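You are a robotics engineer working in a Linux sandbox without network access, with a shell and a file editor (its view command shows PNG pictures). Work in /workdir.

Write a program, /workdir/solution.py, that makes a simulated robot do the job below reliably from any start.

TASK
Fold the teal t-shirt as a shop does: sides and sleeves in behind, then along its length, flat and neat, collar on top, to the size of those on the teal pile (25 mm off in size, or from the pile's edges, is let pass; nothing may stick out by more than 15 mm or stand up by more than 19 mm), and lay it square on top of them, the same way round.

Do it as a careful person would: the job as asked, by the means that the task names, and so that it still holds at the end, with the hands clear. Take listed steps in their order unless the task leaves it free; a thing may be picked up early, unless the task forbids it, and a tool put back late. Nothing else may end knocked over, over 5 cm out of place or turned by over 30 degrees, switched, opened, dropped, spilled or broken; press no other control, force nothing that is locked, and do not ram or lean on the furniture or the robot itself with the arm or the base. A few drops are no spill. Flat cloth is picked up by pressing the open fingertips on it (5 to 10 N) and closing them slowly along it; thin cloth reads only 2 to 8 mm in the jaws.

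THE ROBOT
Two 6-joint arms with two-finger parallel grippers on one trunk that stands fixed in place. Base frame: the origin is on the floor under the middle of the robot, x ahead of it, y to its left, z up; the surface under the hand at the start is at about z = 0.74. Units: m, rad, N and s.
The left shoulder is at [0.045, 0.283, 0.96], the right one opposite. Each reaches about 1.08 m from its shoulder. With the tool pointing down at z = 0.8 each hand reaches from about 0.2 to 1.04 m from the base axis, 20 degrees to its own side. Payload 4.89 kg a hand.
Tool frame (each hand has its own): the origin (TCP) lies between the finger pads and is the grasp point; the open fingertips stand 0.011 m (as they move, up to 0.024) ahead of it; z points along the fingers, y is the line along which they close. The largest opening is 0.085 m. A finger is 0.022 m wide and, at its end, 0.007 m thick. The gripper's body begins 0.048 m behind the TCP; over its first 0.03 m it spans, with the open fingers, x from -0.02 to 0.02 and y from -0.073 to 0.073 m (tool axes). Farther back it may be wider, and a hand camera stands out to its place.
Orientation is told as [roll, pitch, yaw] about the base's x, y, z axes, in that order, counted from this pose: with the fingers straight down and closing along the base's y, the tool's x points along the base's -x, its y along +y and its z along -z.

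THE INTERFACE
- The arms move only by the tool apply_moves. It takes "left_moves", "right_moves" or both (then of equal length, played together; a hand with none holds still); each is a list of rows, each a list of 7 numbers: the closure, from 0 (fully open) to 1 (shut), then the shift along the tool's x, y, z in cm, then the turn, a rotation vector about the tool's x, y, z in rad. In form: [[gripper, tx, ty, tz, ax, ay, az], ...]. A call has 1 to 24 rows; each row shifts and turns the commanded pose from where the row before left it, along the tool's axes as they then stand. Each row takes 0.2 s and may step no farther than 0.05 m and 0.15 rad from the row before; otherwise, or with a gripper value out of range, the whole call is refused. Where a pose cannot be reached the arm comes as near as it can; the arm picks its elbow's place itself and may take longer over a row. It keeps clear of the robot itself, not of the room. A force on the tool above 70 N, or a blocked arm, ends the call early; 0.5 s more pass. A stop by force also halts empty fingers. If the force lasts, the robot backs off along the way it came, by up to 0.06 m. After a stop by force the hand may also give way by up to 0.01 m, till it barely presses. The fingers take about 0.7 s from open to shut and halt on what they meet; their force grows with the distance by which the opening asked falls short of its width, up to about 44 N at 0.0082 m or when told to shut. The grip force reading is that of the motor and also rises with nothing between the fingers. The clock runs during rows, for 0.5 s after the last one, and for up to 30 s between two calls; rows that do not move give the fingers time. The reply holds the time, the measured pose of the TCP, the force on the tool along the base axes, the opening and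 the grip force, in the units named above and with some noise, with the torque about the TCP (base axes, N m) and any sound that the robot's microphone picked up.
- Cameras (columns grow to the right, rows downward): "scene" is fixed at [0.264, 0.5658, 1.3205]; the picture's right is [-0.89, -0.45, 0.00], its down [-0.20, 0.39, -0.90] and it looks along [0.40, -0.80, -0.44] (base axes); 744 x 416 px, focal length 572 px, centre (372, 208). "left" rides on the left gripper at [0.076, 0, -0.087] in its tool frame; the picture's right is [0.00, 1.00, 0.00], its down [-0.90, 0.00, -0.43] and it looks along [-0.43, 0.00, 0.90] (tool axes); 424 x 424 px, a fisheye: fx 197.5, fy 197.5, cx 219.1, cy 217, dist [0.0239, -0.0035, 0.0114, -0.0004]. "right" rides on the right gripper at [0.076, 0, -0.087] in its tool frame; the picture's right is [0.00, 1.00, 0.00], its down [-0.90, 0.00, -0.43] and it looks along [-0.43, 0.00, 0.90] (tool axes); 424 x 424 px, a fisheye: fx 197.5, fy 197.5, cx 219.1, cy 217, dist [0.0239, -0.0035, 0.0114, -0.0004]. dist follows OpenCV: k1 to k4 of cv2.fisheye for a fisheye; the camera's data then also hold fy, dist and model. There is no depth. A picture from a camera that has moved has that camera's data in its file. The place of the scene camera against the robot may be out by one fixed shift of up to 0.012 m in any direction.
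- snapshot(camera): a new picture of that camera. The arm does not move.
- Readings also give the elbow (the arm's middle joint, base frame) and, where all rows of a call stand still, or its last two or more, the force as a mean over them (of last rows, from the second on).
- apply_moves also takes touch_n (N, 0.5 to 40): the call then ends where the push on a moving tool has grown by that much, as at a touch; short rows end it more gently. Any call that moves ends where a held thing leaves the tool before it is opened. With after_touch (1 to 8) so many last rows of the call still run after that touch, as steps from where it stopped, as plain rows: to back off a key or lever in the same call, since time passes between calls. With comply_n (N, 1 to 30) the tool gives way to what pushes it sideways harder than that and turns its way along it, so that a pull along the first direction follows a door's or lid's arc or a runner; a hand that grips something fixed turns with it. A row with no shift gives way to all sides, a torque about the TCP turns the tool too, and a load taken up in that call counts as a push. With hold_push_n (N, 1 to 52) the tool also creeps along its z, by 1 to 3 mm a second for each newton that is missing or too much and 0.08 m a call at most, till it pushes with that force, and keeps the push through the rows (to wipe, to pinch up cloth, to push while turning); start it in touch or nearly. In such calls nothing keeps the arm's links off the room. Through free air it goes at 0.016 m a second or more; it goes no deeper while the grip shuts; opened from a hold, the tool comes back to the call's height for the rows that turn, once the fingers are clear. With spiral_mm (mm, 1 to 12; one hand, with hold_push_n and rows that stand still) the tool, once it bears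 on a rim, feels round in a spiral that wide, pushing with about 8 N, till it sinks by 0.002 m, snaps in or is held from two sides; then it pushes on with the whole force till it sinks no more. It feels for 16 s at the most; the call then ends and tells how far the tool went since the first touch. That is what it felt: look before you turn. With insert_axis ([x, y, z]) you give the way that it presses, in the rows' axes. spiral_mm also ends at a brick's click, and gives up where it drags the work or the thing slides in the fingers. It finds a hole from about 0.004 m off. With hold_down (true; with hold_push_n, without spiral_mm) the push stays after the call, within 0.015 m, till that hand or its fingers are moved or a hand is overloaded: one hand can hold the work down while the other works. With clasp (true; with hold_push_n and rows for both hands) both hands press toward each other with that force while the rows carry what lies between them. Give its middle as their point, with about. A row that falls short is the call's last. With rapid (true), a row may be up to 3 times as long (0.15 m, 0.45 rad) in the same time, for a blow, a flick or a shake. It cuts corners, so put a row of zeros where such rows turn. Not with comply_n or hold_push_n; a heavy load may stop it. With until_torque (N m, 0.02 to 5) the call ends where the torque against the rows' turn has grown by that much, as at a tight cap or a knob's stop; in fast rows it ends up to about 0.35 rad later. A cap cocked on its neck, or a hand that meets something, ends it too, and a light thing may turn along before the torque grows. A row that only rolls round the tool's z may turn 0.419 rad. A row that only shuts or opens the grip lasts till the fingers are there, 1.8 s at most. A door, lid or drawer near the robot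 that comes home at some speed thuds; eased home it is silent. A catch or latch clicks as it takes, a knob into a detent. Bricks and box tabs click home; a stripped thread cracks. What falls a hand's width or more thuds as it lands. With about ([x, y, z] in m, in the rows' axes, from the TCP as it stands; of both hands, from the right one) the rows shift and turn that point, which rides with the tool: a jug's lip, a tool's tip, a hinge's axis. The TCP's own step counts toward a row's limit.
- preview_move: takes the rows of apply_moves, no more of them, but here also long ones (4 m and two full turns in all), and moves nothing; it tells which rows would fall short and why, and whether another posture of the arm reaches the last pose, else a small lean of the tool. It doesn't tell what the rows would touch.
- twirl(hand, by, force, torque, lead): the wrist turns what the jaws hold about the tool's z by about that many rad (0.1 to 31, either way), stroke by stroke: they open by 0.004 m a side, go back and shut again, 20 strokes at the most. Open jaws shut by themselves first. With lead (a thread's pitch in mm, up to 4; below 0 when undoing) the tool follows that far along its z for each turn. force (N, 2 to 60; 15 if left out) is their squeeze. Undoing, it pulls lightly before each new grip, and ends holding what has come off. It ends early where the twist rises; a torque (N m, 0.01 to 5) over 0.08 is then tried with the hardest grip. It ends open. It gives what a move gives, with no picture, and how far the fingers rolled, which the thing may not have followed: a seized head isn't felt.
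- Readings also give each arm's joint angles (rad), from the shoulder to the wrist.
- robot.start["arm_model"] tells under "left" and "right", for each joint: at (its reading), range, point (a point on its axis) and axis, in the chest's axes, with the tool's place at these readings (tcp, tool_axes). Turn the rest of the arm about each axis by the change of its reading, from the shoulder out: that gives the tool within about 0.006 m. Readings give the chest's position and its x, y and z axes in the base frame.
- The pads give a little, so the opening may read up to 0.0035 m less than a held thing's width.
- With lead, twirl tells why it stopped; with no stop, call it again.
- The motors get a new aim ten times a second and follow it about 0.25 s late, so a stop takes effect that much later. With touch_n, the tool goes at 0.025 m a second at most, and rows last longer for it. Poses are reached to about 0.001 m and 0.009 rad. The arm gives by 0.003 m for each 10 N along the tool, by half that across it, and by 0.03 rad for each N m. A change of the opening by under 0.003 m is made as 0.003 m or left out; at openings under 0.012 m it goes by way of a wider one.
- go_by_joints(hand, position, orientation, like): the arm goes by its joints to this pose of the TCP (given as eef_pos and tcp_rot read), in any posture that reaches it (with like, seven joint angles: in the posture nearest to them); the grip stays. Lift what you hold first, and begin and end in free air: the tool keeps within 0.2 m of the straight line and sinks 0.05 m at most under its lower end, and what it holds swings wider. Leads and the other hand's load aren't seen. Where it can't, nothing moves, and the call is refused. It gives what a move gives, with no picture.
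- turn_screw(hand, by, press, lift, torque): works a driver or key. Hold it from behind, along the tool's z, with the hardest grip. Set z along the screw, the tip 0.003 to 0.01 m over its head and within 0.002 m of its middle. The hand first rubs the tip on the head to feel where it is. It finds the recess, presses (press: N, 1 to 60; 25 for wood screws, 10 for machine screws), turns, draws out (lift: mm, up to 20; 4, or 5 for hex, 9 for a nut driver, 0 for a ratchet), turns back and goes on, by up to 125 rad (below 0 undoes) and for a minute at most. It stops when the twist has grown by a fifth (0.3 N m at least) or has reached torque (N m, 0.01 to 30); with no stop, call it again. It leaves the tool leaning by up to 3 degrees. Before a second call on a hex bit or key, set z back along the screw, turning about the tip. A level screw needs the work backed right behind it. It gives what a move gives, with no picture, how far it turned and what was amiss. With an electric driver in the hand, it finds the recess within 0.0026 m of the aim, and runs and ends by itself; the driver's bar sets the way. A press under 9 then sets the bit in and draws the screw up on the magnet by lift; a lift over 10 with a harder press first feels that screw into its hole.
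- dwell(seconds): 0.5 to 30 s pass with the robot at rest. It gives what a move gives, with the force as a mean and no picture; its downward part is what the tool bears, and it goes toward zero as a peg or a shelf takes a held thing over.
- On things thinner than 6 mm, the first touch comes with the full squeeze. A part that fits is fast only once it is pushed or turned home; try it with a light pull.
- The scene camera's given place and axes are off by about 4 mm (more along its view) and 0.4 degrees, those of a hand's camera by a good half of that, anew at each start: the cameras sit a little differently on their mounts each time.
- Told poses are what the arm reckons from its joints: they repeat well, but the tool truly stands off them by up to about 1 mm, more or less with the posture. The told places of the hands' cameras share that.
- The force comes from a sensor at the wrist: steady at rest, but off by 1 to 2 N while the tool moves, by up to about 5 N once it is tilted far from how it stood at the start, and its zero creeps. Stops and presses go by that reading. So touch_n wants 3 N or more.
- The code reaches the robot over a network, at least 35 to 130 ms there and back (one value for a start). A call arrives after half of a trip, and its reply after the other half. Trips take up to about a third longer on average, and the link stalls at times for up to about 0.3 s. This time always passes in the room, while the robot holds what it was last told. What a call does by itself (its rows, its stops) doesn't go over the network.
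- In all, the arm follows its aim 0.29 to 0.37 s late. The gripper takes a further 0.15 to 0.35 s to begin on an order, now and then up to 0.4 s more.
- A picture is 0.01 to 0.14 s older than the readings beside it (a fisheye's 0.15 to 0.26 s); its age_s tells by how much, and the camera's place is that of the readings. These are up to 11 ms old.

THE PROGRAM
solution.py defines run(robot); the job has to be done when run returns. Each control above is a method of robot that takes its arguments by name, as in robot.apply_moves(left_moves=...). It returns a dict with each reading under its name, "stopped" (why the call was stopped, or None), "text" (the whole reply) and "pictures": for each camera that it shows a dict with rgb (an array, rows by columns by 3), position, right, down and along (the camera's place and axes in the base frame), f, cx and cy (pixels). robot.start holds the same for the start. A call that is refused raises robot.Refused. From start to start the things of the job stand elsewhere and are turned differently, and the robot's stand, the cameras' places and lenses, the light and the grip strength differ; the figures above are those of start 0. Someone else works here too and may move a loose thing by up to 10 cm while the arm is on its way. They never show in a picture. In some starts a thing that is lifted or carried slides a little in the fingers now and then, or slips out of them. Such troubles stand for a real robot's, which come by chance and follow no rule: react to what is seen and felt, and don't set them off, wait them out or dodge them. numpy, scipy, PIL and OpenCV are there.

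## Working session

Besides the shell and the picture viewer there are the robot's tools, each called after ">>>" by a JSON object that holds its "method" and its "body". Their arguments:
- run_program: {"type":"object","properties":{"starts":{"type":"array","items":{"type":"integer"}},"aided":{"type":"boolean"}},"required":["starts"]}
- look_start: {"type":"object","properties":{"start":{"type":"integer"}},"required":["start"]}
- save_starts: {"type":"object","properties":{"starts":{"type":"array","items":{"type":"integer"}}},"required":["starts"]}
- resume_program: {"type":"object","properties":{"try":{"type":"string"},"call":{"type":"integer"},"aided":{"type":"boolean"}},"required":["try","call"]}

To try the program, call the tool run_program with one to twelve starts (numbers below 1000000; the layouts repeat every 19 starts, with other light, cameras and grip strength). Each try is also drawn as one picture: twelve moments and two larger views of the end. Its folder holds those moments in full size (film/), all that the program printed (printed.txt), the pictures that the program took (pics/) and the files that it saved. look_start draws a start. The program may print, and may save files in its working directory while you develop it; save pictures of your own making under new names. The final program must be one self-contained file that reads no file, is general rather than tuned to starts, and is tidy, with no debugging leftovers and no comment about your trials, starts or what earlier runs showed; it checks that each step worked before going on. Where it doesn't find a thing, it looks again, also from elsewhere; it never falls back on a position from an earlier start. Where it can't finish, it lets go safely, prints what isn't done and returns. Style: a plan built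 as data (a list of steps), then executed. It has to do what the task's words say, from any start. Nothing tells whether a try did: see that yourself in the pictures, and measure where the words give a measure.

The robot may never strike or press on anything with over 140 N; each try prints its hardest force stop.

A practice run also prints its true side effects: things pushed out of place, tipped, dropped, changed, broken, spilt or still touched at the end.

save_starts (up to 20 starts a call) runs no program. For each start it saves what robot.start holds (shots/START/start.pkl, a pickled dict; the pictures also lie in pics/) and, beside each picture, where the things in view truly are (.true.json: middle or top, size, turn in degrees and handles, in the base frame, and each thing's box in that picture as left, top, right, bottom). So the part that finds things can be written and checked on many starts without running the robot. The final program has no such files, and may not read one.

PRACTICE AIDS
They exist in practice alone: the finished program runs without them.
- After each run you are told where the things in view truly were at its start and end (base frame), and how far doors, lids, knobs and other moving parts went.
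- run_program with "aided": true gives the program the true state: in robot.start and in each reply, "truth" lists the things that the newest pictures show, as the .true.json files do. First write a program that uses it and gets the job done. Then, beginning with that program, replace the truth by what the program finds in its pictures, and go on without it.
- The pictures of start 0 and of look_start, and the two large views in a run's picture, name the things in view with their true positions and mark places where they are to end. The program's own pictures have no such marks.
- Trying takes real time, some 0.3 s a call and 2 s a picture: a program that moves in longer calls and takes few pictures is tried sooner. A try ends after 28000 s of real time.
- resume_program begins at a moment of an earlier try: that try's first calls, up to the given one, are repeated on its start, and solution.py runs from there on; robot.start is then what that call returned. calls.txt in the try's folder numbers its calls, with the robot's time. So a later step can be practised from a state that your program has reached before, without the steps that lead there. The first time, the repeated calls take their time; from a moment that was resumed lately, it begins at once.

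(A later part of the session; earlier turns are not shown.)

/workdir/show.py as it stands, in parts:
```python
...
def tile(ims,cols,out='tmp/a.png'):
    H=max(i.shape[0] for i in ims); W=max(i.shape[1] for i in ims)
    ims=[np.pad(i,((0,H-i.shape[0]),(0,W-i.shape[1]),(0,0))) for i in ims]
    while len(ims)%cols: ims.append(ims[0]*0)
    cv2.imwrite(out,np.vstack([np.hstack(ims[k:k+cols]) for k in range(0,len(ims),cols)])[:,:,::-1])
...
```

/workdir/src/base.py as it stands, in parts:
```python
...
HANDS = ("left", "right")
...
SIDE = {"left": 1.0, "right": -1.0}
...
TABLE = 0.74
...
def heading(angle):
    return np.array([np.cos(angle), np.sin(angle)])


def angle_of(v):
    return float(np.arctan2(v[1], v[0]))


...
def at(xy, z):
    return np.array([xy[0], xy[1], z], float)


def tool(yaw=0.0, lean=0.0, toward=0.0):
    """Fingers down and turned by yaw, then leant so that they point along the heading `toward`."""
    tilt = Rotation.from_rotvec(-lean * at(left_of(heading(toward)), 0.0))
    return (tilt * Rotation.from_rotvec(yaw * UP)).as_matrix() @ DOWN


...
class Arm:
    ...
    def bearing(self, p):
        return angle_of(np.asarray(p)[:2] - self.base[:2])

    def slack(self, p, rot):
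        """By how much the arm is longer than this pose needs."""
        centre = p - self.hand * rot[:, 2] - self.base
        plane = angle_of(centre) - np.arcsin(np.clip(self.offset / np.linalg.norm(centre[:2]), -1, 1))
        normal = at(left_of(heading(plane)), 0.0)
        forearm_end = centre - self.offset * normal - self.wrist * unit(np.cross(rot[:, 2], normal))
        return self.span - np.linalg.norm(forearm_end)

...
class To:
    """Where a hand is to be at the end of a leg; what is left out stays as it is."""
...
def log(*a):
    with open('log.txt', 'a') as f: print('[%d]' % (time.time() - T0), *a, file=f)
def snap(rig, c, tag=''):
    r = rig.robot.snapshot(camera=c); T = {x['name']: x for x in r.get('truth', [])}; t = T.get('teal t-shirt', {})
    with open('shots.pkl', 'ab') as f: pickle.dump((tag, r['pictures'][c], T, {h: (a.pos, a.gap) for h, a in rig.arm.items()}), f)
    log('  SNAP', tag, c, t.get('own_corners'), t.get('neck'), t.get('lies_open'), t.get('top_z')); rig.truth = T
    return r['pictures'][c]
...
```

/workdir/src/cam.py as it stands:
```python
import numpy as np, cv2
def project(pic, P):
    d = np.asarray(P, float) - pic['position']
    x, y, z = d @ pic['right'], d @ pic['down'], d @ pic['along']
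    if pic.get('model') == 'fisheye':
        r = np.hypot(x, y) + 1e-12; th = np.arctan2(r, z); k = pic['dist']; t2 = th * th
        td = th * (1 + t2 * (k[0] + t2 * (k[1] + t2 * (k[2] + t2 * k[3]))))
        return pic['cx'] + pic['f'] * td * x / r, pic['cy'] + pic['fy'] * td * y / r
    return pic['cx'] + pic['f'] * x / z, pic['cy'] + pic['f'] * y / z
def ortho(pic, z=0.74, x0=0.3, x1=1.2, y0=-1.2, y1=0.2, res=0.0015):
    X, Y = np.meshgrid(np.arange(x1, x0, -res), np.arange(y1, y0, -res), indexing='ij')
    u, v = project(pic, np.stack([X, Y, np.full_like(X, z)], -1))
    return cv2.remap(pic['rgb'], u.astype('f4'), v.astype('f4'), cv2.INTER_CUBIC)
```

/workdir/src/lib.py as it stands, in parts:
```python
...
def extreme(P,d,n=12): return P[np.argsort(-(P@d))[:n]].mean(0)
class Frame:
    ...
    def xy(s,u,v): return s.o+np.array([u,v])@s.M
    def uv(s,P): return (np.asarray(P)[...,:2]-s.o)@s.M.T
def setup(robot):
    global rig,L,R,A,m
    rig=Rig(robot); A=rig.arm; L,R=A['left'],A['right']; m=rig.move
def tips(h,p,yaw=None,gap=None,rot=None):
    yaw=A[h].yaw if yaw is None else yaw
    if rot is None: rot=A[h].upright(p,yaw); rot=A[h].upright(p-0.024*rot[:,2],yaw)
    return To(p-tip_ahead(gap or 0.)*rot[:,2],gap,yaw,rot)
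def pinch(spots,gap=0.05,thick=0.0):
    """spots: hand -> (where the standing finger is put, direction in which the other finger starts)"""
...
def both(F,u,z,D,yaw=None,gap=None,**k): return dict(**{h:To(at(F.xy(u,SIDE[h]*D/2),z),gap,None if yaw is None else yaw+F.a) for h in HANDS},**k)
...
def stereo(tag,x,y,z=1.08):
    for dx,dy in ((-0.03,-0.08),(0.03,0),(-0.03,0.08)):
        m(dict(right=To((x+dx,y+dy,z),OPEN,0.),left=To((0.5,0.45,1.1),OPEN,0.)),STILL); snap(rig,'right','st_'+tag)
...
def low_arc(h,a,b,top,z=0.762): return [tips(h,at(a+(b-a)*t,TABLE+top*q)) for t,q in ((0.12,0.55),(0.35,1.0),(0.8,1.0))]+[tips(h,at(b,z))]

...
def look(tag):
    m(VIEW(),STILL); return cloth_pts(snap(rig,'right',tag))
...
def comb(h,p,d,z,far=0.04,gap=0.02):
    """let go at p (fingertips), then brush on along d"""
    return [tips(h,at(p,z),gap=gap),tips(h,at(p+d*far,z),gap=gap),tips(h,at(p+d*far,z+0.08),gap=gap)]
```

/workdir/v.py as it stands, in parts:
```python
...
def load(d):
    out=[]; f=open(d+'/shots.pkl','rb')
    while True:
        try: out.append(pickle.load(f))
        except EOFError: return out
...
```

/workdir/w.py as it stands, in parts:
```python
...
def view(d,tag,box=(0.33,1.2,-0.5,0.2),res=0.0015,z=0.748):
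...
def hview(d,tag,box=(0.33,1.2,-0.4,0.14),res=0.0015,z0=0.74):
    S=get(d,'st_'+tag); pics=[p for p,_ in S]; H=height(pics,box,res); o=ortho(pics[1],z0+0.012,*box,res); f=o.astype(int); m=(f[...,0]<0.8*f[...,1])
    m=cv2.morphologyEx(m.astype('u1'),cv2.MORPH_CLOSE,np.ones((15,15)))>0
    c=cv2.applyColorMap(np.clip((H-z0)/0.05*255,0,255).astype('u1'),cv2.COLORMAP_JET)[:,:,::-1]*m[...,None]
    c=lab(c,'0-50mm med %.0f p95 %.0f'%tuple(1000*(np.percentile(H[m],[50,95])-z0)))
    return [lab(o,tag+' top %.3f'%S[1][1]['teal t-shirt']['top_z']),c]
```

```bash
cd /workdir; cat src/exp3.py; cat q.py; cat w.py; ls runs
```

```text
def teal(rgb):
    f=cv2.GaussianBlur(rgb.astype('f4'),(0,0),0.8); r,g,b=f[...,0],f[...,1],f[...,2]
    return (r<0.76*np.minimum(g,b))&(g>25)&(np.abs(g-b)<0.3*g)
def cloth_pts(pic,ymin=-0.68):
    res=0.002; o=ortho(pic,0.746,0.3,1.2,ymin,0.25,res); m=teal(o).astype('u1')
    cs,_=cv2.findContours(m,cv2.RETR_EXTERNAL,cv2.CHAIN_APPROX_NONE); m[:]=0; cv2.drawContours(m,[max(cs,key=cv2.contourArea)],0,1,-1); i,j=np.nonzero(m)
    return np.stack([1.2-i*res,0.25-j*res],1)
def inward(P,p,r=0.05):
    return unit(P[np.linalg.norm(P-p,axis=1)<r].mean(0)-p)
def extreme(P,d,n=12): return P[np.argsort(-(P@d))[:n]].mean(0)
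class Frame:
    def __init__(s,o,a): s.o,s.a=np.asarray(o,float)[:2],a; s.M=np.stack([heading(a),left_of(heading(a))])
    def xy(s,u,v): return s.o+np.array([u,v])@s.M
    def uv(s,P): return (np.asarray(P)[...,:2]-s.o)@s.M.T
def pinch(rig,spots,gap=0.05,thick=0.0):
    legs=[{},{},{},{},{}]
    for h,(p,c) in spots.items():
        arm=rig.arm[h]; yaw,lean=arm.level(at(p,0.76),c); R=tool(yaw,lean,yaw); log('pinch',h,p,yaw,lean)
        def place(g,up=0.): return at(p,TABLE-0.0003+thick+0.009*np.sin(lean)+up)-R[:,2]*tip_ahead(g)
        for leg,to in zip(legs,[To(place(gap,0.08),gap,yaw),To(place(gap,0.015),rot=R),To(place(gap),rot=R),To(place(0.02),0.02,rot=R),To(place(0.),0.,rot=R)]): leg[h]=to
    rig.move(*legs)
    return all(rig.holds(h) for h in spots)
def run(robot):
    rig=Rig(robot); L,R=rig.arm['left'],rig.arm['right']; m=rig.move; A=rig.arm
    T=robot.start['truth']; bx=[t for t in T if t['name']=='laundry basket'][0]['centre']
    var={(626,-30):0,(623,-28):1,(558,-12):2,(626,-20):3,(580,-30):4,(617,-28):5}.get((round(bx[0]*1000),round(bx[1]*1000)),0); log('var',var)
    def tips(h,p,yaw=None,gap=None):
        yaw=A[h].yaw if yaw is None else yaw; rot=A[h].upright(p,yaw); rot=A[h].upright(p-0.024*rot[:,2],yaw)
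        return To(p-0.024*rot[:,2],gap,yaw,rot)
    def push(c,yaw,*goals):
        F=Frame(c,yaw); ds=np.diff([F.uv(g) for g in (c,*goals)],axis=0); s=-np.sign(ds[0,1]); off=-0.1575*ds[:,0]/abs(ds[:,1])
        c0=F.xy((off.min()+off.max())/2,s*0.1575); n=s*F.M[1]; p=at(c0+n*0.025,0.7535); es=[at(c0+g-F.o+n*0.011,0.7535) for g in (c,*goals)]; e=es[-1][:2]
        m(dict(right=To(p+0.1*UP,OPEN,yaw+np.pi/2)),dict(right=To(p),step=0.04),*[dict(right=To(e),step=0.035) for e in es],dict(right=To(at(e+n*0.01,0.7535))),dict(right=To(at(e+n*0.01,0.9))))
    m(dict(right=To((0.72,-0.7,1.1)))); snap(rig,'right','tray'); T=rig.truth
    tray=T['uniform tray']; c=np.array(tray['centre'][:2]); yaw=np.radians(tray['yaw']+90)
    if c[1]>-0.83: push(c,yaw,np.array([c[0],-0.86]))
    m(dict(right=To((0.62,-0.3,1.05),yaw=0.))); snap(rig,'right','basket'); T=rig.truth
    b=T['laundry basket']; bc=np.array(b['centre']); yaw=np.radians(b['yaw']+90); u=at(left_of(heading(yaw)),0)
    s=np.array(T['teal t-shirt']['centre']); rim=at(bc-u*0.108,0.81); zg=0.855
    s=s+[[-0.02,0.02,0],[-0.02,0.04,0],[-0.04,0.02,0]][var%3]
    m(dict(left=To(at(s,0.98))),dict(left=To(at(s,zg)),step=0.07),dict(left=To(gap=0.)),dict(left=To(at(s,1.1))),dict(left=To((0.55,0.1,1.5)),right=To(rim+0.09*UP,0.05,yaw)),dict(right=To(rim),step=0.05),dict(right=To(gap=0.)))
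    Rb=tool(-np.pi/2)
    m(dict(right=To(rim+0.004*UP)),dict(right=To((0.9,-0.4,0.814),yaw=-np.pi/2,rot=Rb),step=0.09),dict(right=To((0.905,-0.72,0.814),rot=Rb),step=0.09),dict(right=To((0.905,-0.72,0.81),rot=Rb)),dict(right=To(gap=0.05)),dict(right=To((0.88,-0.72,0.92))),
      dict(right=To((0.6,-0.7,1.15),OPEN,0.),left=To((0.6,0.1,1.3))),dict(left=To((0.58,-0.38,0.82)),step=0.09),dict(left=To(gap=OPEN)),dict(left=To((0.58,-0.38,0.95))),dict(left=To((0.68,-0.1,1.1))))
    def tip_of(cam,hp,side,tag):
        P=cloth_pts(snap(rig,cam,tag)); P=P[(P[:,1]-hp[1])*side>0.05]
        tip=P[np.argsort(-np.linalg.norm(P-hp,axis=1))[:12]].mean(0); d=inward(P,tip); log('tip',tip,d)
        return tip+0.008*d,d
    p,d=tip_of('left',np.array([0.58,-0.38]),1,'drag1'); pinch(rig,{'left':(p,d)})
    m(dict(left=To(at(p,1.1),yaw=-0.3)),dict(left=To((0.62,-0.25,1.54))),dict(left=To(),rows=2),dict(left=To((0.6,0.3,1.0)),step=0.09),dict(right=To((0.68,-0.25,1.05))))
    p,d=tip_of('right',L.pos[:2],-1,'drag2'); pinch(rig,{'right':(p,d)})
    def both(F,u,z,D,yaw=None,gap=None,**k): return dict(**{h:To(at(F.xy(u,SIDE[h]*D/2),z),gap,None if yaw is None else yaw+F.a) for h in HANDS},**k)
    def stretch(far=0.1):
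        d=unit(L.pos-R.pos)
        m(dict(left=To(L.pos+d*far,rot=L.rot),right=To(R.pos-d*far,rot=R.rot),step=0.01),touch_n=4.0)
        D=np.linalg.norm(L.pos-R.pos); log('stretched',D); return D-0.015
    VIEW=dict(left=To((0.5,0.35,1.1),OPEN,0.),right=To((0.79,-0.22,1.26),OPEN,0.))
    F=Frame((0,-0.26),0.); D=0.6
    for k in range(2):
        m(dict(left=To(L.pos+[0,0,0.1]),right=To(R.pos+[0,0,0.1])),both(F,0.62,1.36,D,yaw=0.)); D=stretch(0.08)
        m(both(F,0.94,1.33,D),both(F,0.44,0.79,D,step=0.09),both(F,0.44,0.79,D,gap=0.05),both(F,0.44,0.9,D+0.04),VIEW)
        P=cloth_pts(snap(rig,'right','laid%d'%k))
        if k==0: pts=[extreme(P,[-0.3,1]),extreme(P,[1,-0.6])]
        else: Q=P[P[:,0]>0.65]; pts=[extreme(Q,[1,1]),extreme(Q,[1,-1])]
        sp={h:(q+0.015*inward(P,q),inward(P,q)) for h,q in zip(HANDS,pts)}
        if not pinch(rig,sp): log('missed'); return
        D=0.56
    wayA=var not in (1,4)
    F=Frame((1.06,-0.06),np.radians(8.5)) if wayA else Frame((1.05,-0.125),np.radians(4))
    m(dict(left=To(L.pos+[-0.03,0,0.1]),right=To(R.pos+[-0.03,0,0.1])),both(F,-0.5,1.45,0.38,yaw=0.)); D=stretch(0.07)
    legs=[both(F,-0.715,1.43,D,step=0.1),both(F,-0.70,1.1,D,step=0.1),both(F,-0.45,0.9,D,step=0.07),both(F,-0.1,0.8,D,step=0.07),{h:tips(h,at(F.xy(0,SIDE[h]*D/2),0.765)) for h in HANDS}|dict(step=0.05)]
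    W=0.286
    def arc(h,a,b,top,z=0.765):
        return [tips(h,at(a+(b-a)*t,TABLE+top*q)) for t,q in ((0.25,0.7),(0.55,1.0),(0.85,0.6))]+[tips(h,at(b,z))]
    def zip2(d,**k): return [dict(zip(d,t),**k) for t in zip(*d.values())]
    def leave(): return [dict(left=To(gap=0.03),right=To(gap=0.03)),{h:To(A[h].pos*[1,1,0]+[-0.03,0.02*SIDE[h],0.9]) for h in HANDS}]
    if wayA:
        back={0:0.035,2:0.02,3:0.05,5:0.035}[var]; v=W-0.01-(D-0.01)/2
        legs+=zip2({h:arc(h,F.xy(0,SIDE[h]*D/2),F.xy(-back,SIDE[h]*v),0.11 if var==5 else 0.08) for h in HANDS},step=0.04)
    m(*legs); m(*leave(),VIEW)
    def body(P,F,lo,hi):
        U=F.uv(P); us=np.arange(lo,hi,0.01); mid=[(U[abs(U[:,0]-u)<0.004,1].min()+U[abs(U[:,0]-u)<0.004,1].max())/2 for u in us]
        k,b=np.polyfit(us,mid,1); G=Frame(F.xy(0,b),F.a+np.arctan(k)); U=G.uv(P); hem=np.percentile(U[abs(U[:,1])<0.05,0],99.8); log('body',G.xy(hem,0),np.degrees(G.a),U[:,0].min()-hem)
        return Frame(G.xy(hem,0),G.a)
    P=cloth_pts(snap(rig,'right','flat')); F=body(P,F,-0.36,-0.08); U=F.uv(P)
    sp={}; goal={}
    for h in HANDS:
        Q=U[(U[:,0]<-0.35)&(P[:,1]<0.115)&(P[:,0]>0.41)]; q=extreme(Q,[0,SIDE[h]],40)-[0,SIDE[h]*0.012]; sp[h]=(F.xy(*q),F.M[1]); goal[h]=F.xy(q[0],SIDE[h]*(W-0.01)-q[1]); log('sleeve',h,q)
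    pinch(rig,sp)
    al,ar=[arc(h,sp[h][0],goal[h],0.13,0.77) for h in HANDS]
    m(dict(left=al[0],right=ar[0],step=0.05),*[dict(left=t,step=0.05) for t in al[1:]],dict(left=To(gap=0.03)),dict(left=To(at(goal['left'],0.9))),dict(left=To(at(sp['left'][0],1.0)+[0,0.1,0])),*[dict(right=t,step=0.05) for t in ar[1:]],dict(right=To(gap=0.03)),dict(right=To(at(goal['right'],0.9))),VIEW)
    P=cloth_pts(snap(rig,'right','sleeves')); U=F.uv(P)
    if not wayA:
        for h in HANDS:
            u=-0.08 if var==1 else -0.13; v=(U[abs(U[:,0]-u)<0.01,1]*SIDE[h]).max()-0.012; sp[h]=(F.xy(u,SIDE[h]*v),F.M[1]); goal[h]=F.xy(u,SIDE[h]*(W-0.01-v))
        pinch(rig,sp); m(*zip2({h:arc(h,sp[h][0],goal[h],0.08) for h in HANDS},step=0.04)); m(*leave(),VIEW)
        P=cloth_pts(snap(rig,'right','sides')); U=F.uv(P)
    Lp=0.375; top=U[:,0].min()
    def two(G,u,z,**k): return {h:tips(h,at(G.xy(u,SIDE[h]*D/2),z),yaw=G.a+yw[h]) for h in HANDS}|k
    if var==5:
        for h in HANDS: sp[h]=(F.xy(-0.075,SIDE[h]*0.125),F.M[1])
        pinch(rig,sp,thick=0.002); yw={h:A[h].yaw-F.a for h in HANDS}; D=0.25; uf=top+Lp; e=2*uf+0.075
        m(two(F,-0.09,0.8,step=0.04),two(F,uf,TABLE-0.075-uf,step=0.05),two(F,e,0.775,step=0.05)); m(*leave(),VIEW); P=cloth_pts(snap(rig,'right','length')); U=F.uv(P); uf=U[:,0].max()-0.02
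        for h in HANDS: sp[h]=(F.xy(uf,SIDE[h]*0.125),F.M[1])
        pinch(rig,sp,thick=0.004); yw={h:A[h].yaw-F.a for h in HANDS}
        m(two(F,uf-0.01,0.8,step=0.04),two(F,uf-0.15,1.08,step=0.07),two(F,0.0,1.13,step=0.07),two(F,-0.1,1.03,step=0.05),two(F,-0.33,0.775,step=0.05)); m(*leave(),VIEW)
    else:
        half,deep,across={0:(0.122,0.017,0),1:(0.10,0.015,1),2:(0.08,0.012,0),3:(0.10,0.04,0),4:(0.122,0.015,1)}[var]
        for h in HANDS:
            u=U[abs(U[:,1]-SIDE[h]*half)<0.006,0].min()+deep; sp[h]=(F.xy(u,SIDE[h]*half),F.M[0] if across else F.M[1]); log('shoulder',u,top,sp[h][0])
        u=max([F.uv(sp[h][0])[0]+max(0,0.402+0.008*across-sp[h][0][0]) for h in HANDS]); sp={h:(F.xy(u,SIDE[h]*half),sp[h][1]) for h in HANDS}
        ug=Lp-(u-top); D=2*half; pinch(rig,sp,gap=0.04,thick=0.002); yw={h:A[h].yaw-F.a for h in HANDS}
        back=max(0,F.xy(u+2*ug,0)[0]-1.05); u-=back; log('ug',ug,'back',back)
        path={3:[(0.3,0.25),(1,0.45),(1.7,0.3)],4:[(0.25,0.6),(0.6,0.85),(1,0.95),(1.4,0.85),(1.75,0.55)]}.get(var,[(0.4,0.45),(1,0.97),(1.55,0.55)])
        m(two(F,u,0.765,step=0.03),*[two(F,u+a*ug,TABLE+b*ug,step=0.045) for a,b in path],two(F,u+2*ug,0.77,step=0.04)); m(*leave(),VIEW)
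    P=cloth_pts(snap(rig,'right','packet')); snap(rig,'scene','packet'); U=F.uv(P); uf=np.percentile(U[abs(U[:,1])<0.1,0],0.3); vv=U[U[:,0]<uf+0.08,1]; vc=(vv.min()+vv.max())/2; F=Frame(F.xy(uf,vc),F.a); log('packet',F.o,np.ptp(U,axis=0),np.ptp(vv))
    m(dict(right=To((0.72,-0.75,1.1)))); snap(rig,'right','tray2'); tray=rig.truth['uniform tray']; c=np.array(tray['centre'][:2]); yaw=np.radians(tray['yaw']+90)
    g=F.xy(-0.201-0.02-0.15*abs(yaw-F.a),0); push(c,yaw,np.array([g[0],-0.47]),g)
    m(dict(right=To((0.68,g[1],1.15),yaw=0.))); snap(rig,'right','tray3'); pile=rig.truth['folded teal t-shirt']; log('pile',pile,rig.truth['uniform tray'],g)
    G=Frame(pile['centre'],np.radians(pile['yaw']+90)); G=Frame(G.xy(-0.186,0),G.a); D=0.22 if var%2 else 0.25
    pinch(rig,{h:(F.xy(0.016,SIDE[h]*D/2),F.M[0]*0+F.M[1]) for h in HANDS},gap=0.04,thick=0.004); yw={h:A[h].yaw-F.a for h in HANDS}
    m(two(F,0.012,0.82,step=0.03),two(G,0.25,0.82,step=0.04),two(G,0.04,0.81,step=0.04),two(G,0.012,0.795,step=0.02))
    m(dict(left=To(gap=0.03),right=To(gap=0.03)),{h:To(A[h].pos+0.1*UP) for h in HANDS},dict(left=To((0.5,0.3,1.1),OPEN,0.),right=To(at(G.xy(0.26,0),1.1),OPEN,0.))); snap(rig,'right','done'); snap(rig,'scene','done')
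import sys,glob; from w import *
d=sorted(glob.glob('runs/*_start*'))[-1][5:] if len(sys.argv)<2 or sys.argv[1]=='.' else sys.argv[1]; ims=[]; seen=[]
for t,p,T,_ in load('runs/'+d):
    if t in seen or p['rgb'].shape[1]!=424 or t.startswith('tray'): continue
    seen.append(t); ims+=hview(d,t[3:],z0=0.783 if 'done' in t else 0.74,box=(0.22,0.8,-0.4,0.14) if 'done' in t else (0.33,1.2,-0.4,0.14)) if t.startswith('st_') else view(d,t,(0.33,1.2,-0.48,0.2))
tile(ims,4)
import re
for l in open('runs/'+d+'/log.txt'):
    if 'SNAP st_' in l or ("0.5, 0.45" in l.replace('0.4998','0.5')) : continue
    print(re.sub(r'(\.\d{3})\d+',r'\1',l.strip())[:210])
import sys; from v import *
# w.py out-spec: RUN_startK:tag ... [x0 x1 y0 y1 res]
def get(d,tag,scene=False): return [(p,T) for t,p,T,_ in load('runs/'+d) if t==tag and (p['rgb'].shape[1]!=424)==scene]
def view(d,tag,box=(0.33,1.2,-0.5,0.2),res=0.0015,z=0.748):
    out=[]
    for p,T in get(d,tag):
        o=ortho(p,z,*box,res); o=lab(o,d[-7:].replace('tart','')+' '+tag); t=T.get('teal t-shirt')
        if t:
            cv2.putText(o,'top %.3f'%t['top_z'],(4,34),0,0.5,(255,0,0),1)
            for k,q in enumerate(t['own_corners']+[t['neck']]): cv2.putText(o,'hHsSn'[k],(int((box[3]-q[1])/res)-4,int((box[1]-q[0])/res)+4),0,0.45,(255,255,0) if k<2 else (255,0,255),1)
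        out.append(o)
    return out
def height(pics,box,res=0.002,zs=np.arange(0.734,0.85,0.002)):
    C=[]
    for z in zs:
        G=[]
        for p in pics:
            g=ortho(p,z,*box,res).astype('f4').mean(2); g=cv2.GaussianBlur(g,(0,0),0.6)-cv2.GaussianBlur(g,(0,0),2.5); G.append(g/np.sqrt(cv2.GaussianBlur(g*g,(0,0),2.5)+0.3))
        C.append(cv2.GaussianBlur(sum(G[i]*G[j] for i in range(len(G)) for j in range(i)),(0,0),3.5))
    C=np.array(C); H=zs[C.argmax(0)].astype('f4'); return cv2.medianBlur(H,5)
def hview(d,tag,box=(0.33,1.2,-0.4,0.14),res=0.0015,z0=0.74):
    S=get(d,'st_'+tag); pics=[p for p,_ in S]; H=height(pics,box,res); o=ortho(pics[1],z0+0.012,*box,res); f=o.astype(int); m=(f[...,0]<0.8*f[...,1])
    m=cv2.morphologyEx(m.astype('u1'),cv2.MORPH_CLOSE,np.ones((15,15)))>0
    c=cv2.applyColorMap(np.clip((H-z0)/0.05*255,0,255).astype('u1'),cv2.COLORMAP_JET)[:,:,::-1]*m[...,None]
    c=lab(c,'0-50mm med %.0f p95 %.0f'%tuple(1000*(np.percentile(H[m],[50,95])-z0)))
    return [lab(o,tag+' top %.3f'%S[1][1]['teal t-shirt']['top_z']),c]
002_start0
003_start0
004_start1
004_start10
004_start11
004_start12
004_start2
004_start3
004_start4
004_start5
004_start6
004_start7
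004_start8
004_start9
005_start1
005_start6
006_start0
006_start1
006_start2
006_start3
006_start4
006_start5
007_start0
007_start1
007_start2
007_start3
007_start4
007_start5
008_start2
009_start1
010_start0
010_start1
010_start2
010_start3
010_start4
010_start5
011_start2
012_start2
```

```bash
cd /workdir; python3 q.py 012_start2 | tail -40; cat v.py show.py; ls runs/012_start2 runs/012_start2/film; cat start0/pics/000_right.true.json 2>/dev/null | head -80; ls shots shots/* | head -30; nproc
```

```text
[76]  90.5 rows 28 dt 8.2 ('l', [0.988, -0.083, 0.771], [-0.3, 2.3, 6.6], 0.003) ('r', [0.996, -0.208, 0.773], [0.2, -0.5, 1.3], 0.002)
[115]  94.6 rows 17 dt 4.1 ('l', [0.969, -0.113, 0.842], [-0.8, 0.4, -1.0], 0.02) ('r', [0.798, -0.402, 0.999], [0.6, 0.0, 0.3], 0.019)
[122]  97.1 rows 8 dt 2.5 ('l', [0.5, 0.402, 1.102], [-0.2, 0.1, 0.1], 0.085) ('r', [0.679, -0.201, 1.239], [0.4, -0.2, -0.2], 0.085)
[123]   SNAP flat right [[1.003, -0.189, 0.764], [0.977, -0.087, 0.769], [0.549, 0.139, 0.726], [0.515, -0.421, 0.755]] [0.399, -0.093, 0.748] 0.7 0.78
[123] sleeve left [-0.497      0.230]
[123] sleeve right [-0.529     -0.271]
[123] pinch left [0.548 0.112] 0.0 0.0
[123] pinch right [ 0.516 -0.389] 4.163e-17 0.0
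[145] 100.2 rows 8 dt 3.1 ('l', [0.548, 0.116, 0.768], [0.0, 1.8, 9.0], 0.002) ('r', [0.514, -0.393, 0.767], [0.4, -1.2, 7.5], 0.003)
[212] 107.5 rows 26 dt 7.3 ('l', [0.548, 0.216, 1.001], [-0.5, 0.5, 0.0], 0.019) ('r', [0.514, -0.094, 0.855], [0.4, 0.2, -0.2], 0.020)
[217] 109.4 rows 6 dt 1.9 ('l', [0.499, 0.403, 1.102], [0.1, 0.3, -0.1], 0.085) ('r', [0.679, -0.201, 1.239], [0.5, -0.2, 0.2], 0.085)
[219]   SNAP sides right [[1.003, -0.189, 0.765], [0.976, -0.087, 0.769], [0.555, -0.039, 0.754], [0.522, -0.099, 0.752]] [0.396, -0.092, 0.742] 0.52 0.782
[223] 112.2 rows 3 dt 1.4 ('l', [0.500, 0.452, 1.102], [-0.4, 0.1, -0.4], 0.085) ('r', [0.749, -0.152, 1.118], [0.1, -0.3, 0.2], 0.085)
[226] 113.6 rows 3 dt 1.4 ('l', [0.499, 0.452, 1.102], [-0.1, 0.0, 0.1], 0.085) ('r', [0.688, -0.072, 1.118], [0.2, -0.1, -0.4], 0.085)
[228] shoulder -0.602 -0.674
[228] pinch left [0.444      0.002] -1.570 0.0
[228] pinch right [ 0.444      -0.237] 1.570 0.0
[245] 116.8 rows 9 dt 3.2 ('l', [0.444, 0.007, 0.768], [-1.3, -0.5, 7.7], 0.0) ('r', [0.442, -0.242, 0.768], [0.5, 0.6, 9.3], 0.0)
[245] ug 0.314 back 0.058
[258] 118.1 rows 23 dt 1.3 ('l', [0.388, 0.006, 0.790], [-0.2, 0.2, -0.3], 0.0) ('r', [0.387, -0.241, 0.790], [0.7, 0.0, 0.1], 0.0) ['left', 'right'] stopped in row 4 (left hand): the held thing left the tool; 
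[285] 120.7 rows 7 dt 2.6 ('l', [1.010, 0.008, 0.869], [-0.7, 0.7, -0.6], 0.02) ('r', [1.015, -0.238, 0.872], [0.8, -0.4, -0.3], 0.02)
[289] 123.1 rows 8 dt 2.4 ('l', [0.498, 0.399, 1.100], [0.1, 0.4, 0.3], 0.085) ('r', [0.678, -0.199, 1.240], [0.3, 0.3, 0.7], 0.085)
[290]   SNAP packet right [[1.078, -0.241, 0.763], [1.088, -0.137, 0.77], [0.833, 0.044, 0.755], [0.736, 0.02, 0.752]] [0.656, 0.107, 0.742] 0.48 0.789
[292] 124.8 rows 4 dt 1.7 ('l', [0.498, 0.449, 1.100], [-0.4, 0.0, 0.1], 0.085) ('r', [0.819, -0.229, 1.049], [0.3, 0.1, 0.2], 0.085)
[295] 126.2 rows 3 dt 1.4 ('l', [0.498, 0.450, 1.100], [-0.3, 0.6, 0.1], 0.085) ('r', [0.879, -0.149, 1.049], [0.6, 0.5, 0.0], 0.085)
[298] 127.7 rows 3 dt 1.5 ('l', [0.499, 0.449, 1.100], [0.2, 0.2, -0.3], 0.085) ('r', [0.819, -0.070, 1.050], [1.0, -0.3, -0.2], 0.085)
import sys; from show import *
def load(d):
    out=[]; f=open(d+'/shots.pkl','rb')
    while True:
        try: out.append(pickle.load(f))
        except EOFError: return out
if __name__=='__main__':
    run=sys.argv[1]; tags=sys.argv[2].split(','); import glob
    ims=[]
    for d in sorted(glob.glob(f'runs/{run}_start*'),key=lambda s:int(s.split('start')[1])):
        for tag,pic,T,pos in load(d):
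            if any(tag.startswith(t) for t in tags) and pic['rgb'].shape[1]==424 and (len(sys.argv)<4 or d.split('start')[1] in sys.argv[3].split(',')):
                o=ortho(pic,0.745,0.3,1.2,-0.7,0.25,0.002); t=T.get('teal t-shirt'); o=lab(o,d.split('start')[1]+' '+tag)
                if t:
                    for k,p in enumerate(t['own_corners']+[t['neck']]): cv2.putText(o,'hHsSn'[k],(int((0.25-p[1])/.002)-4,int((1.2-p[0])/.002)+4),0,0.5,(255,255,0) if k<2 else (255,0,255),2)
                ims.append(o)
    tile(ims,4 if len(ims)>6 else 3)
import sys,pickle,cv2,numpy as np; sys.path.insert(0,'src')
from cam import *
def tile(ims,cols,out='tmp/a.png'):
    H=max(i.shape[0] for i in ims); W=max(i.shape[1] for i in ims)
    ims=[np.pad(i,((0,H-i.shape[0]),(0,W-i.shape[1]),(0,0))) for i in ims]
    while len(ims)%cols: ims.append(ims[0]*0)
    cv2.imwrite(out,np.vstack([np.hstack(ims[k:k+cols]) for k in range(0,len(ims),cols)])[:,:,::-1])
def lab(im,t):
    im=np.ascontiguousarray(im).copy(); cv2.putText(im,t,(4,16),0,0.55,(255,0,0),2); return im
def marks(im,pic,T):
    t=T.get('teal t-shirt')
    if t:
        for k,p in enumerate(t['own_corners']+[t['neck']]):
            u,v=project(pic,p); cv2.putText(im,'hHsSn'[k],(int(u)-4,int(v)+4),0,0.4,(255,255,0) if k<2 else (255,0,255),1)
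    return im
runs/012_start2:
calls.txt
film
film.png
log.txt
pics
printed.txt
shots.pkl
solution.py

runs/012_start2/film:
00_82s.png
01_82s.png
02_89s.png
03_89s.png
04_95s.png
05_100s.png
06_106s.png
07_112s.png
08_121s.png
09_121s.png
10_128s.png
11_128s.png
shots:
0
1
10
11
12
13
14
15
16
17
18
2
3
4
5
6
7
8
9

shots/0:
pics
start.pkl

shots/1:
pics
start.pkl

shots/10:
2
```

View /workdir/tmp/a.png

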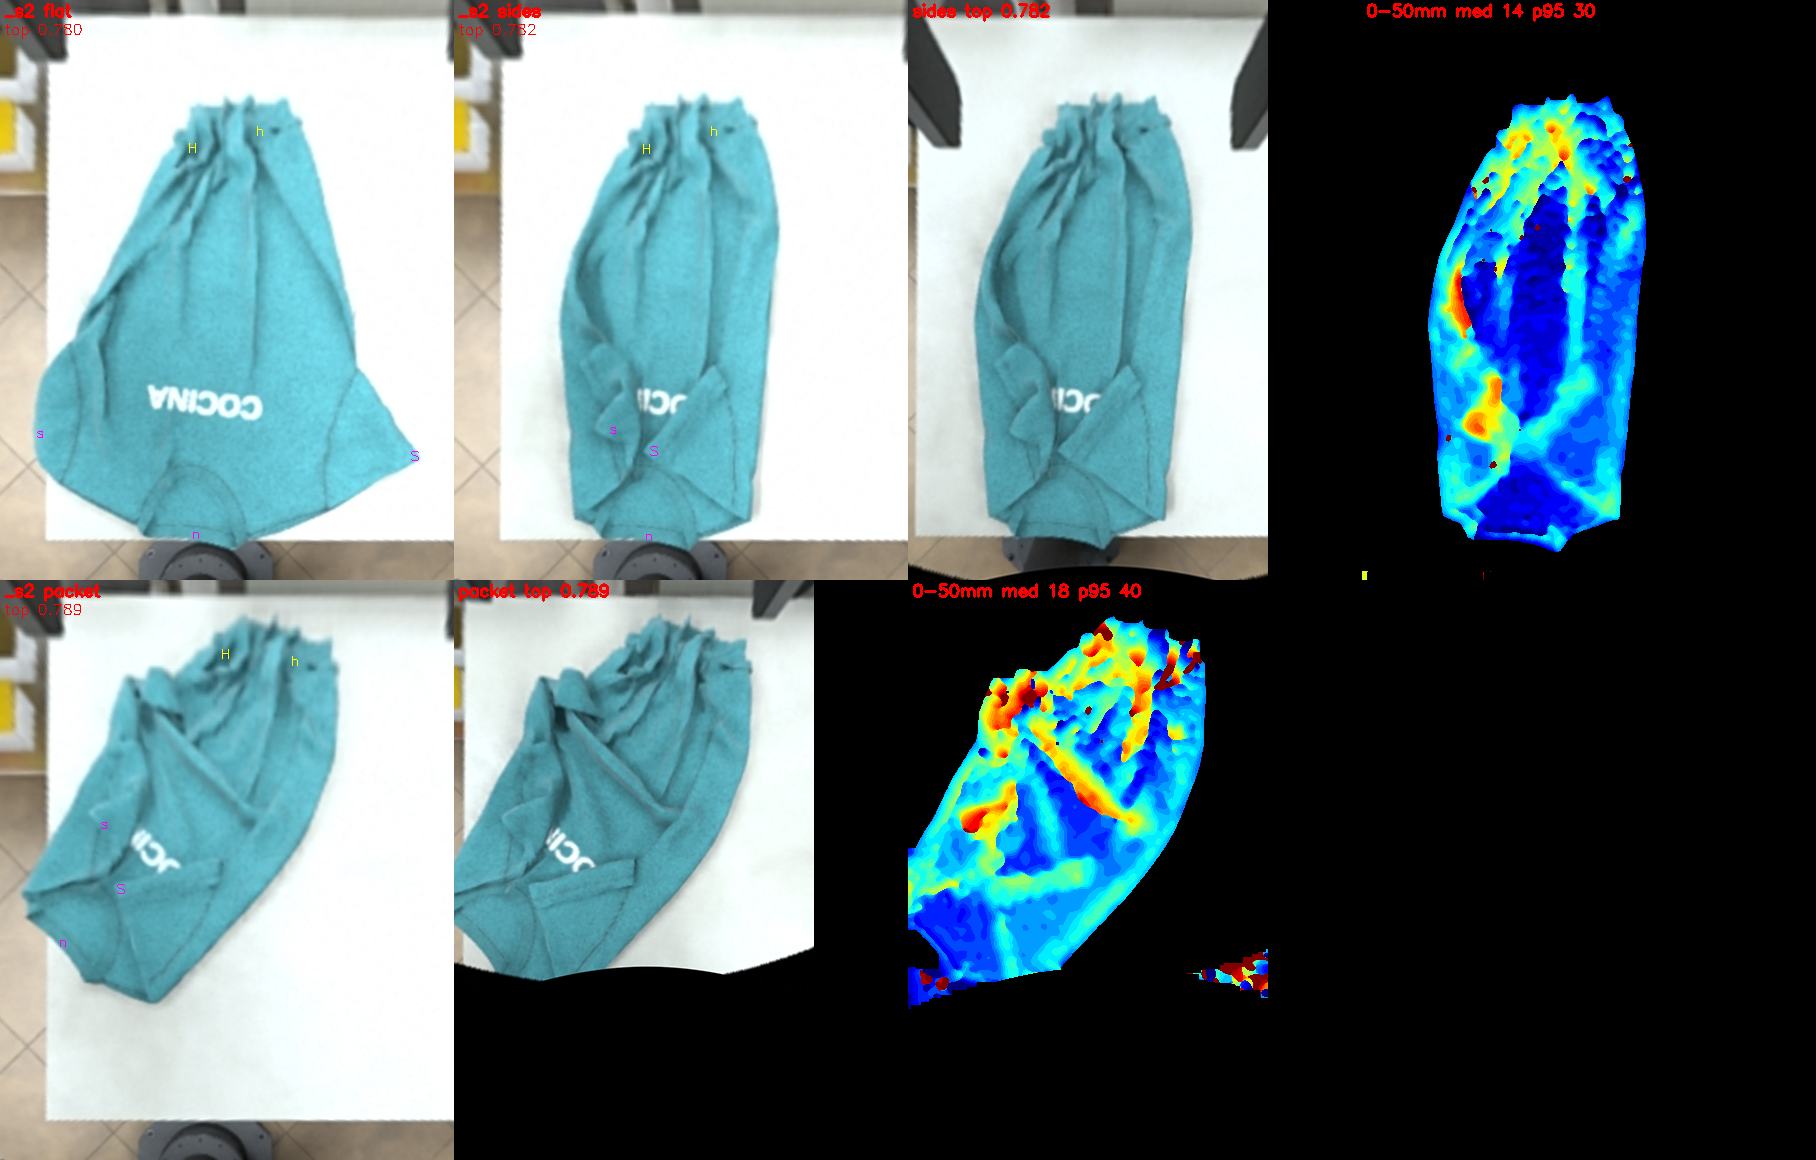

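```bash
cd /workdir; which gcc cc clang tcc; python3 -c "import numba" 2>&1 | tail -1; cat runs/012_start2/calls.txt | tail -22 | cut -c1-150; python3 -c "
from show import *
import glob
ims=[cv2.imread(f)[:,:,::-1] for f in ['runs/012_start2/film/02_89s.png','runs/012_start2/film/04_95s.png']]+[cv2.imread(f)[:,:,::-1] for f in glob.glob('shots/2/pics/*scene.png')]+[cv2.imread('runs/011_start2/film/06_'+[f for f in __import__('os').listdir('runs/011_start2/film') if f.startswith('06')][0][3:])[:,:,::-1]]
print([i.shape for i in ims]); tile(ims,2)"
```

```text
ModuleNotFoundError: No module named 'numba'
36 100.2 s apply_moves
37 106.4 s apply_moves
38 107.5 s apply_moves
39 109.4 s apply_moves
40 109.5 s snapshot
41 110.8 s apply_moves
42 110.9 s snapshot
43 112.2 s apply_moves
44 112.3 s snapshot
45 113.6 s apply_moves
46 113.7 s snapshot
47 116.8 s apply_moves
48 118.1 s apply_moves
49 120.7 s apply_moves
50 123.1 s apply_moves
51 123.2 s snapshot
52 124.8 s apply_moves
53 124.8 s snapshot
54 126.2 s apply_moves
55 126.2 s snapshot
56 127.7 s apply_moves
57 127.8 s snapshot
[(400, 640, 3), (400, 640, 3), (416, 744, 3), (400, 640, 3)]which: no gcc in (/usr/local/sbin:/usr/local/bin:/usr/sbin:/usr/bin:/sbin:/bin)
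which: no cc in (/usr/local/sbin:/usr/local/bin:/usr/sbin:/usr/bin:/sbin:/bin)
which: no clang in (/usr/local/sbin:/usr/local/bin:/usr/sbin:/usr/bin:/sbin:/bin)
which: no tcc in (/usr/local/sbin:/usr/local/bin:/usr/sbin:/usr/bin:/sbin:/bin)
```

View /workdir/tmp/a.png

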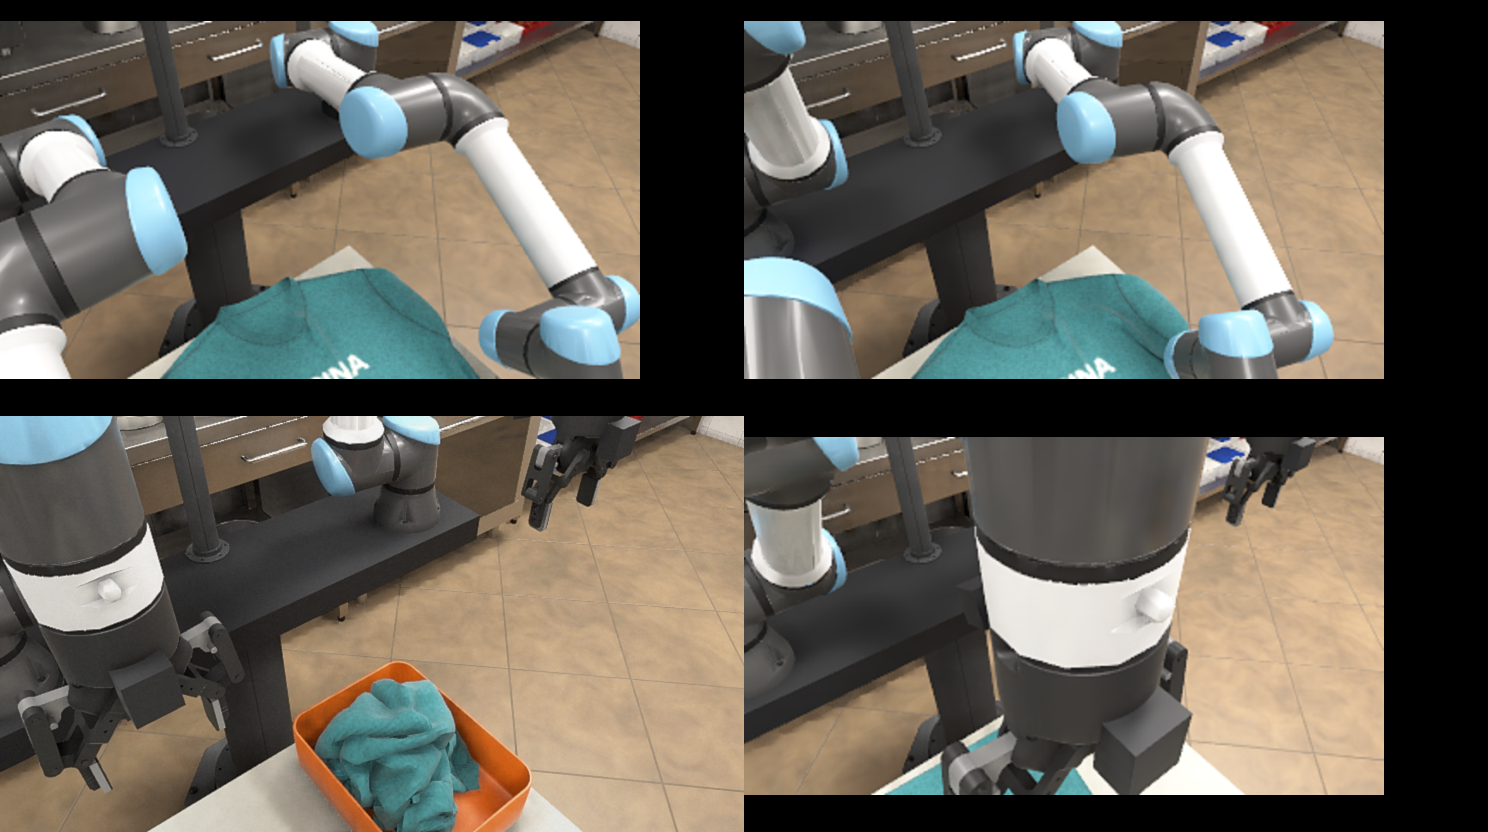

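```bash
cd /workdir; cat >> src/lib.py <<'EOF'
def lay(F,z=0.756):
    D=np.linalg.norm(L.pos-R.pos)-0.02
    m(both(F,0.34-F.o[0],1.43,D,yaw=0.,step=0.1),both(F,0.35-F.o[0],1.1,D,step=0.1),both(F,0.6-F.o[0],0.9,D,step=0.07),both(F,-0.1,0.8,D,step=0.07),{h:tips(h,at(F.xy(0,SIDE[h]*D/2),z)) for h in HANDS}|dict(step=0.05))
    return D
def peek(h,tag): m({h:To(),'rows':1}); snap(rig,h,'raw_'+tag)
def leaned(h,p,side,toward):
    """fingertips at p, tool leant by `side` toward a heading, plus what reach needs"""
    a=A[h]; best=None
    for lean in np.arange(0,0.9,0.05):
        v=side*heading(toward)+lean*heading(a.bearing(p)); rot=tool(a.yaw,np.linalg.norm(v),angle_of(v))
        if a.slack(p-0.024*rot[:,2],rot)>0.012: break
    return To(p-0.024*rot[:,2],rot=rot)
EOF
cat > src/r3.py <<'EOF'
def run(robot):
    setup(robot); F=Frame((1.03,-0.19),0.); D=lay(F); log('D',D); f=D/2-0.137
    for h,side in (('right',0.55),('left',0.0)):
        s=SIDE[h]; peek(h,h+'0')
        for k,(a,b,l) in enumerate([(0.35,0.55,0.2),(1,0.85,0.5),(1.5,0.65,0.8),(1.95,0.3,1.)]):
            m({h:leaned(h,at(F.xy(-0.016*a,s*(D/2-a*f)),TABLE+b*f),side*l,s*np.pi/2),'step':0.015}); peek(h,h+str(k+1))
        m({h:To(gap=0.025)},{h:To(),'rows':2}); peek(h,h+'5')
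        m({h:To(A[h].pos-0.05*A[h].rot[:,2],rot=A[h].rot),'step':0.02},{h:To(A[h].pos*[1,1,0]+[-0.1,s*0.1,0.95])})
    P=look('hem'); U=F.uv(P); hem=np.percentile(U[abs(U[:,1])<0.05,0],99.8); F=Frame(F.xy(hem,np.mean(U[abs(U[:,0]+0.35)<0.03,1])),0.); U=F.uv(P); sp={}; goal={}; W=0.28
    for h in HANDS:
        Q=U[(U[:,0]<-0.35)]; q=extreme(Q,[0,SIDE[h]],20)-[0,SIDE[h]*0.035]; q[1]=min(q[1],0.118-F.o[1]); sp[h]=(F.xy(*q),F.M[1]*SIDE[h]); goal[h]=F.xy(q[0],SIDE[h]*(W+0.005)-q[1]); log('sleeve',h,q)
    pinch(sp)
    al,ar=[low_arc(h,sp[h][0],goal[h],0.07,0.762)+comb(h,goal[h],-F.M[1]*SIDE[h],0.76,0.02) for h in HANDS]
    m(dict(left=al[0],right=ar[0],step=0.03),*[dict(left=t,step=0.04) for t in al[1:]],dict(left=To(at(sp['left'][0],1.0)+[0,0.1,0])),*[dict(right=t,step=0.04) for t in ar[1:]])
    P=look('sides'); stereo('sides',0.72,-0.19,1.12)
EOF
cat src/base.py src/cam.py src/lib.py src/r3.py > solution.py
cat > q.py <<'EOF'
import sys,glob; from w import *
d=sorted(glob.glob('runs/*_start*'))[-1][5:] if len(sys.argv)<2 or sys.argv[1]=='.' else sys.argv[1]; ims=[]; seen=[]; raw=[]
for t,p,T,_ in load('runs/'+d):
    if t.startswith('raw_'): raw.append(lab(cv2.resize(p['rgb'][90:390,69:369],(300,300)),t[4:])); continue
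    if t in seen or p['rgb'].shape[1]!=424 or t.startswith('tray'): continue
    seen.append(t); ims+=hview(d,t[3:],z0=0.783 if 'done' in t else 0.74,box=(0.22,0.8,-0.44,0.1) if 'done' in t else (0.33,1.15,-0.44,0.1)) if t.startswith('st_') else view(d,t,(0.33,1.15,-0.55,0.17))
if ims: tile(ims,4)
if raw:
    tile(raw,6,'tmp/b.png')
    if ims: tile([cv2.imread(f)[:,:,::-1] for f in ('tmp/b.png','tmp/a.png')],1) if 0 else cv2.imwrite('tmp/a.png',np.vstack([np.pad(i,((0,0),(0,1920-i.shape[1]),(0,0))) for i in map(cv2.imread,('tmp/b.png','tmp/a.png'))]))
    else: tile(raw,6)
import re
if len(sys.argv)>2:
  for l in open('runs/'+d+'/log.txt'):
    if 'SNAP' in l or 'rows 1 ' in l or ("0.5, 0.45" in l.replace('0.4998','0.5')) : continue
    print(re.sub(r'(\.\d{3})\d+',r'\1',l.strip())[:190])
else: print(*[l[:200] for l in open('runs/'+d+'/log.txt') if 'stopped' in l or "['l" in l or "['r" in l or not any(k in l for k in ('SNAP','rows'))],sep='')
EOF
```

```text
(no output)
```

>>> {"method": "resume_program", "body": {"try": "007_start2", "call": 30, "aided": true}}

```text
start 2: the program ran to its end; ended at 140 s after 50 calls; force stops 0; side effects: pile tray was pushed out of place; uniform basket was pushed out of place; picture: runs/013_start2/film.png
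truly, at the start (base frame, m): teal t-shirt middle [0.535, -0.02, 0.788], its own corners (two of the hem, then the upper outer ends) [[0.543, -0.114, 0.748], [0.516, -0.009, 0.746], [0.665, -0.101, 0.756], [0.475, -0.089, 0.745]], the middle of its top edge [0.568, 0.091, 0.748], 12% lying open; laundry basket middle [0.558, -0.012, 0.782], turned -90.0 degrees
truly, at the end (base frame, m): teal t-shirt middle [0.707, -0.169, 0.747], its own corners (two of the hem, then the upper outer ends) [[0.999, -0.233, 0.755], [0.984, -0.097, 0.77], [0.527, -0.121, 0.754], [0.498, -0.216, 0.753]], the middle of its top edge [0.387, -0.143, 0.745], 58% lying open
truly, parts that move: label roll turns from 0 (shut) to 360 (open) degrees: 0 at the start, 0 to 0 on the way, 0 at the end
```

```bash
cd /workdir; python3 q.py . 1 | head -30
```

```text
Traceback (most recent call last):
  File "/workdir/q.py", line 10, in <module>
    if ims: tile([cv2.imread(f)[:,:,::-1] for f in ('tmp/b.png','tmp/a.png')],1) if 0 else cv2.imwrite('tmp/a.png',np.vstack([np.pad(i,((0,0),(0,1920-i.shape[1]),(0,0))) for i in map(cv2.imread,('tmp/b.png','tmp/a.png'))]))
                                                                                                                              ~~~~~~^^^^^^^^^^^^^^^^^^^^^^^^^^^^^^^^^^^^^
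    pad_width = _as_pairs(pad_width, array.ndim, as_index=True)
    raise ValueError("index can't contain negative values")
ValueError: index can't contain negative values
```

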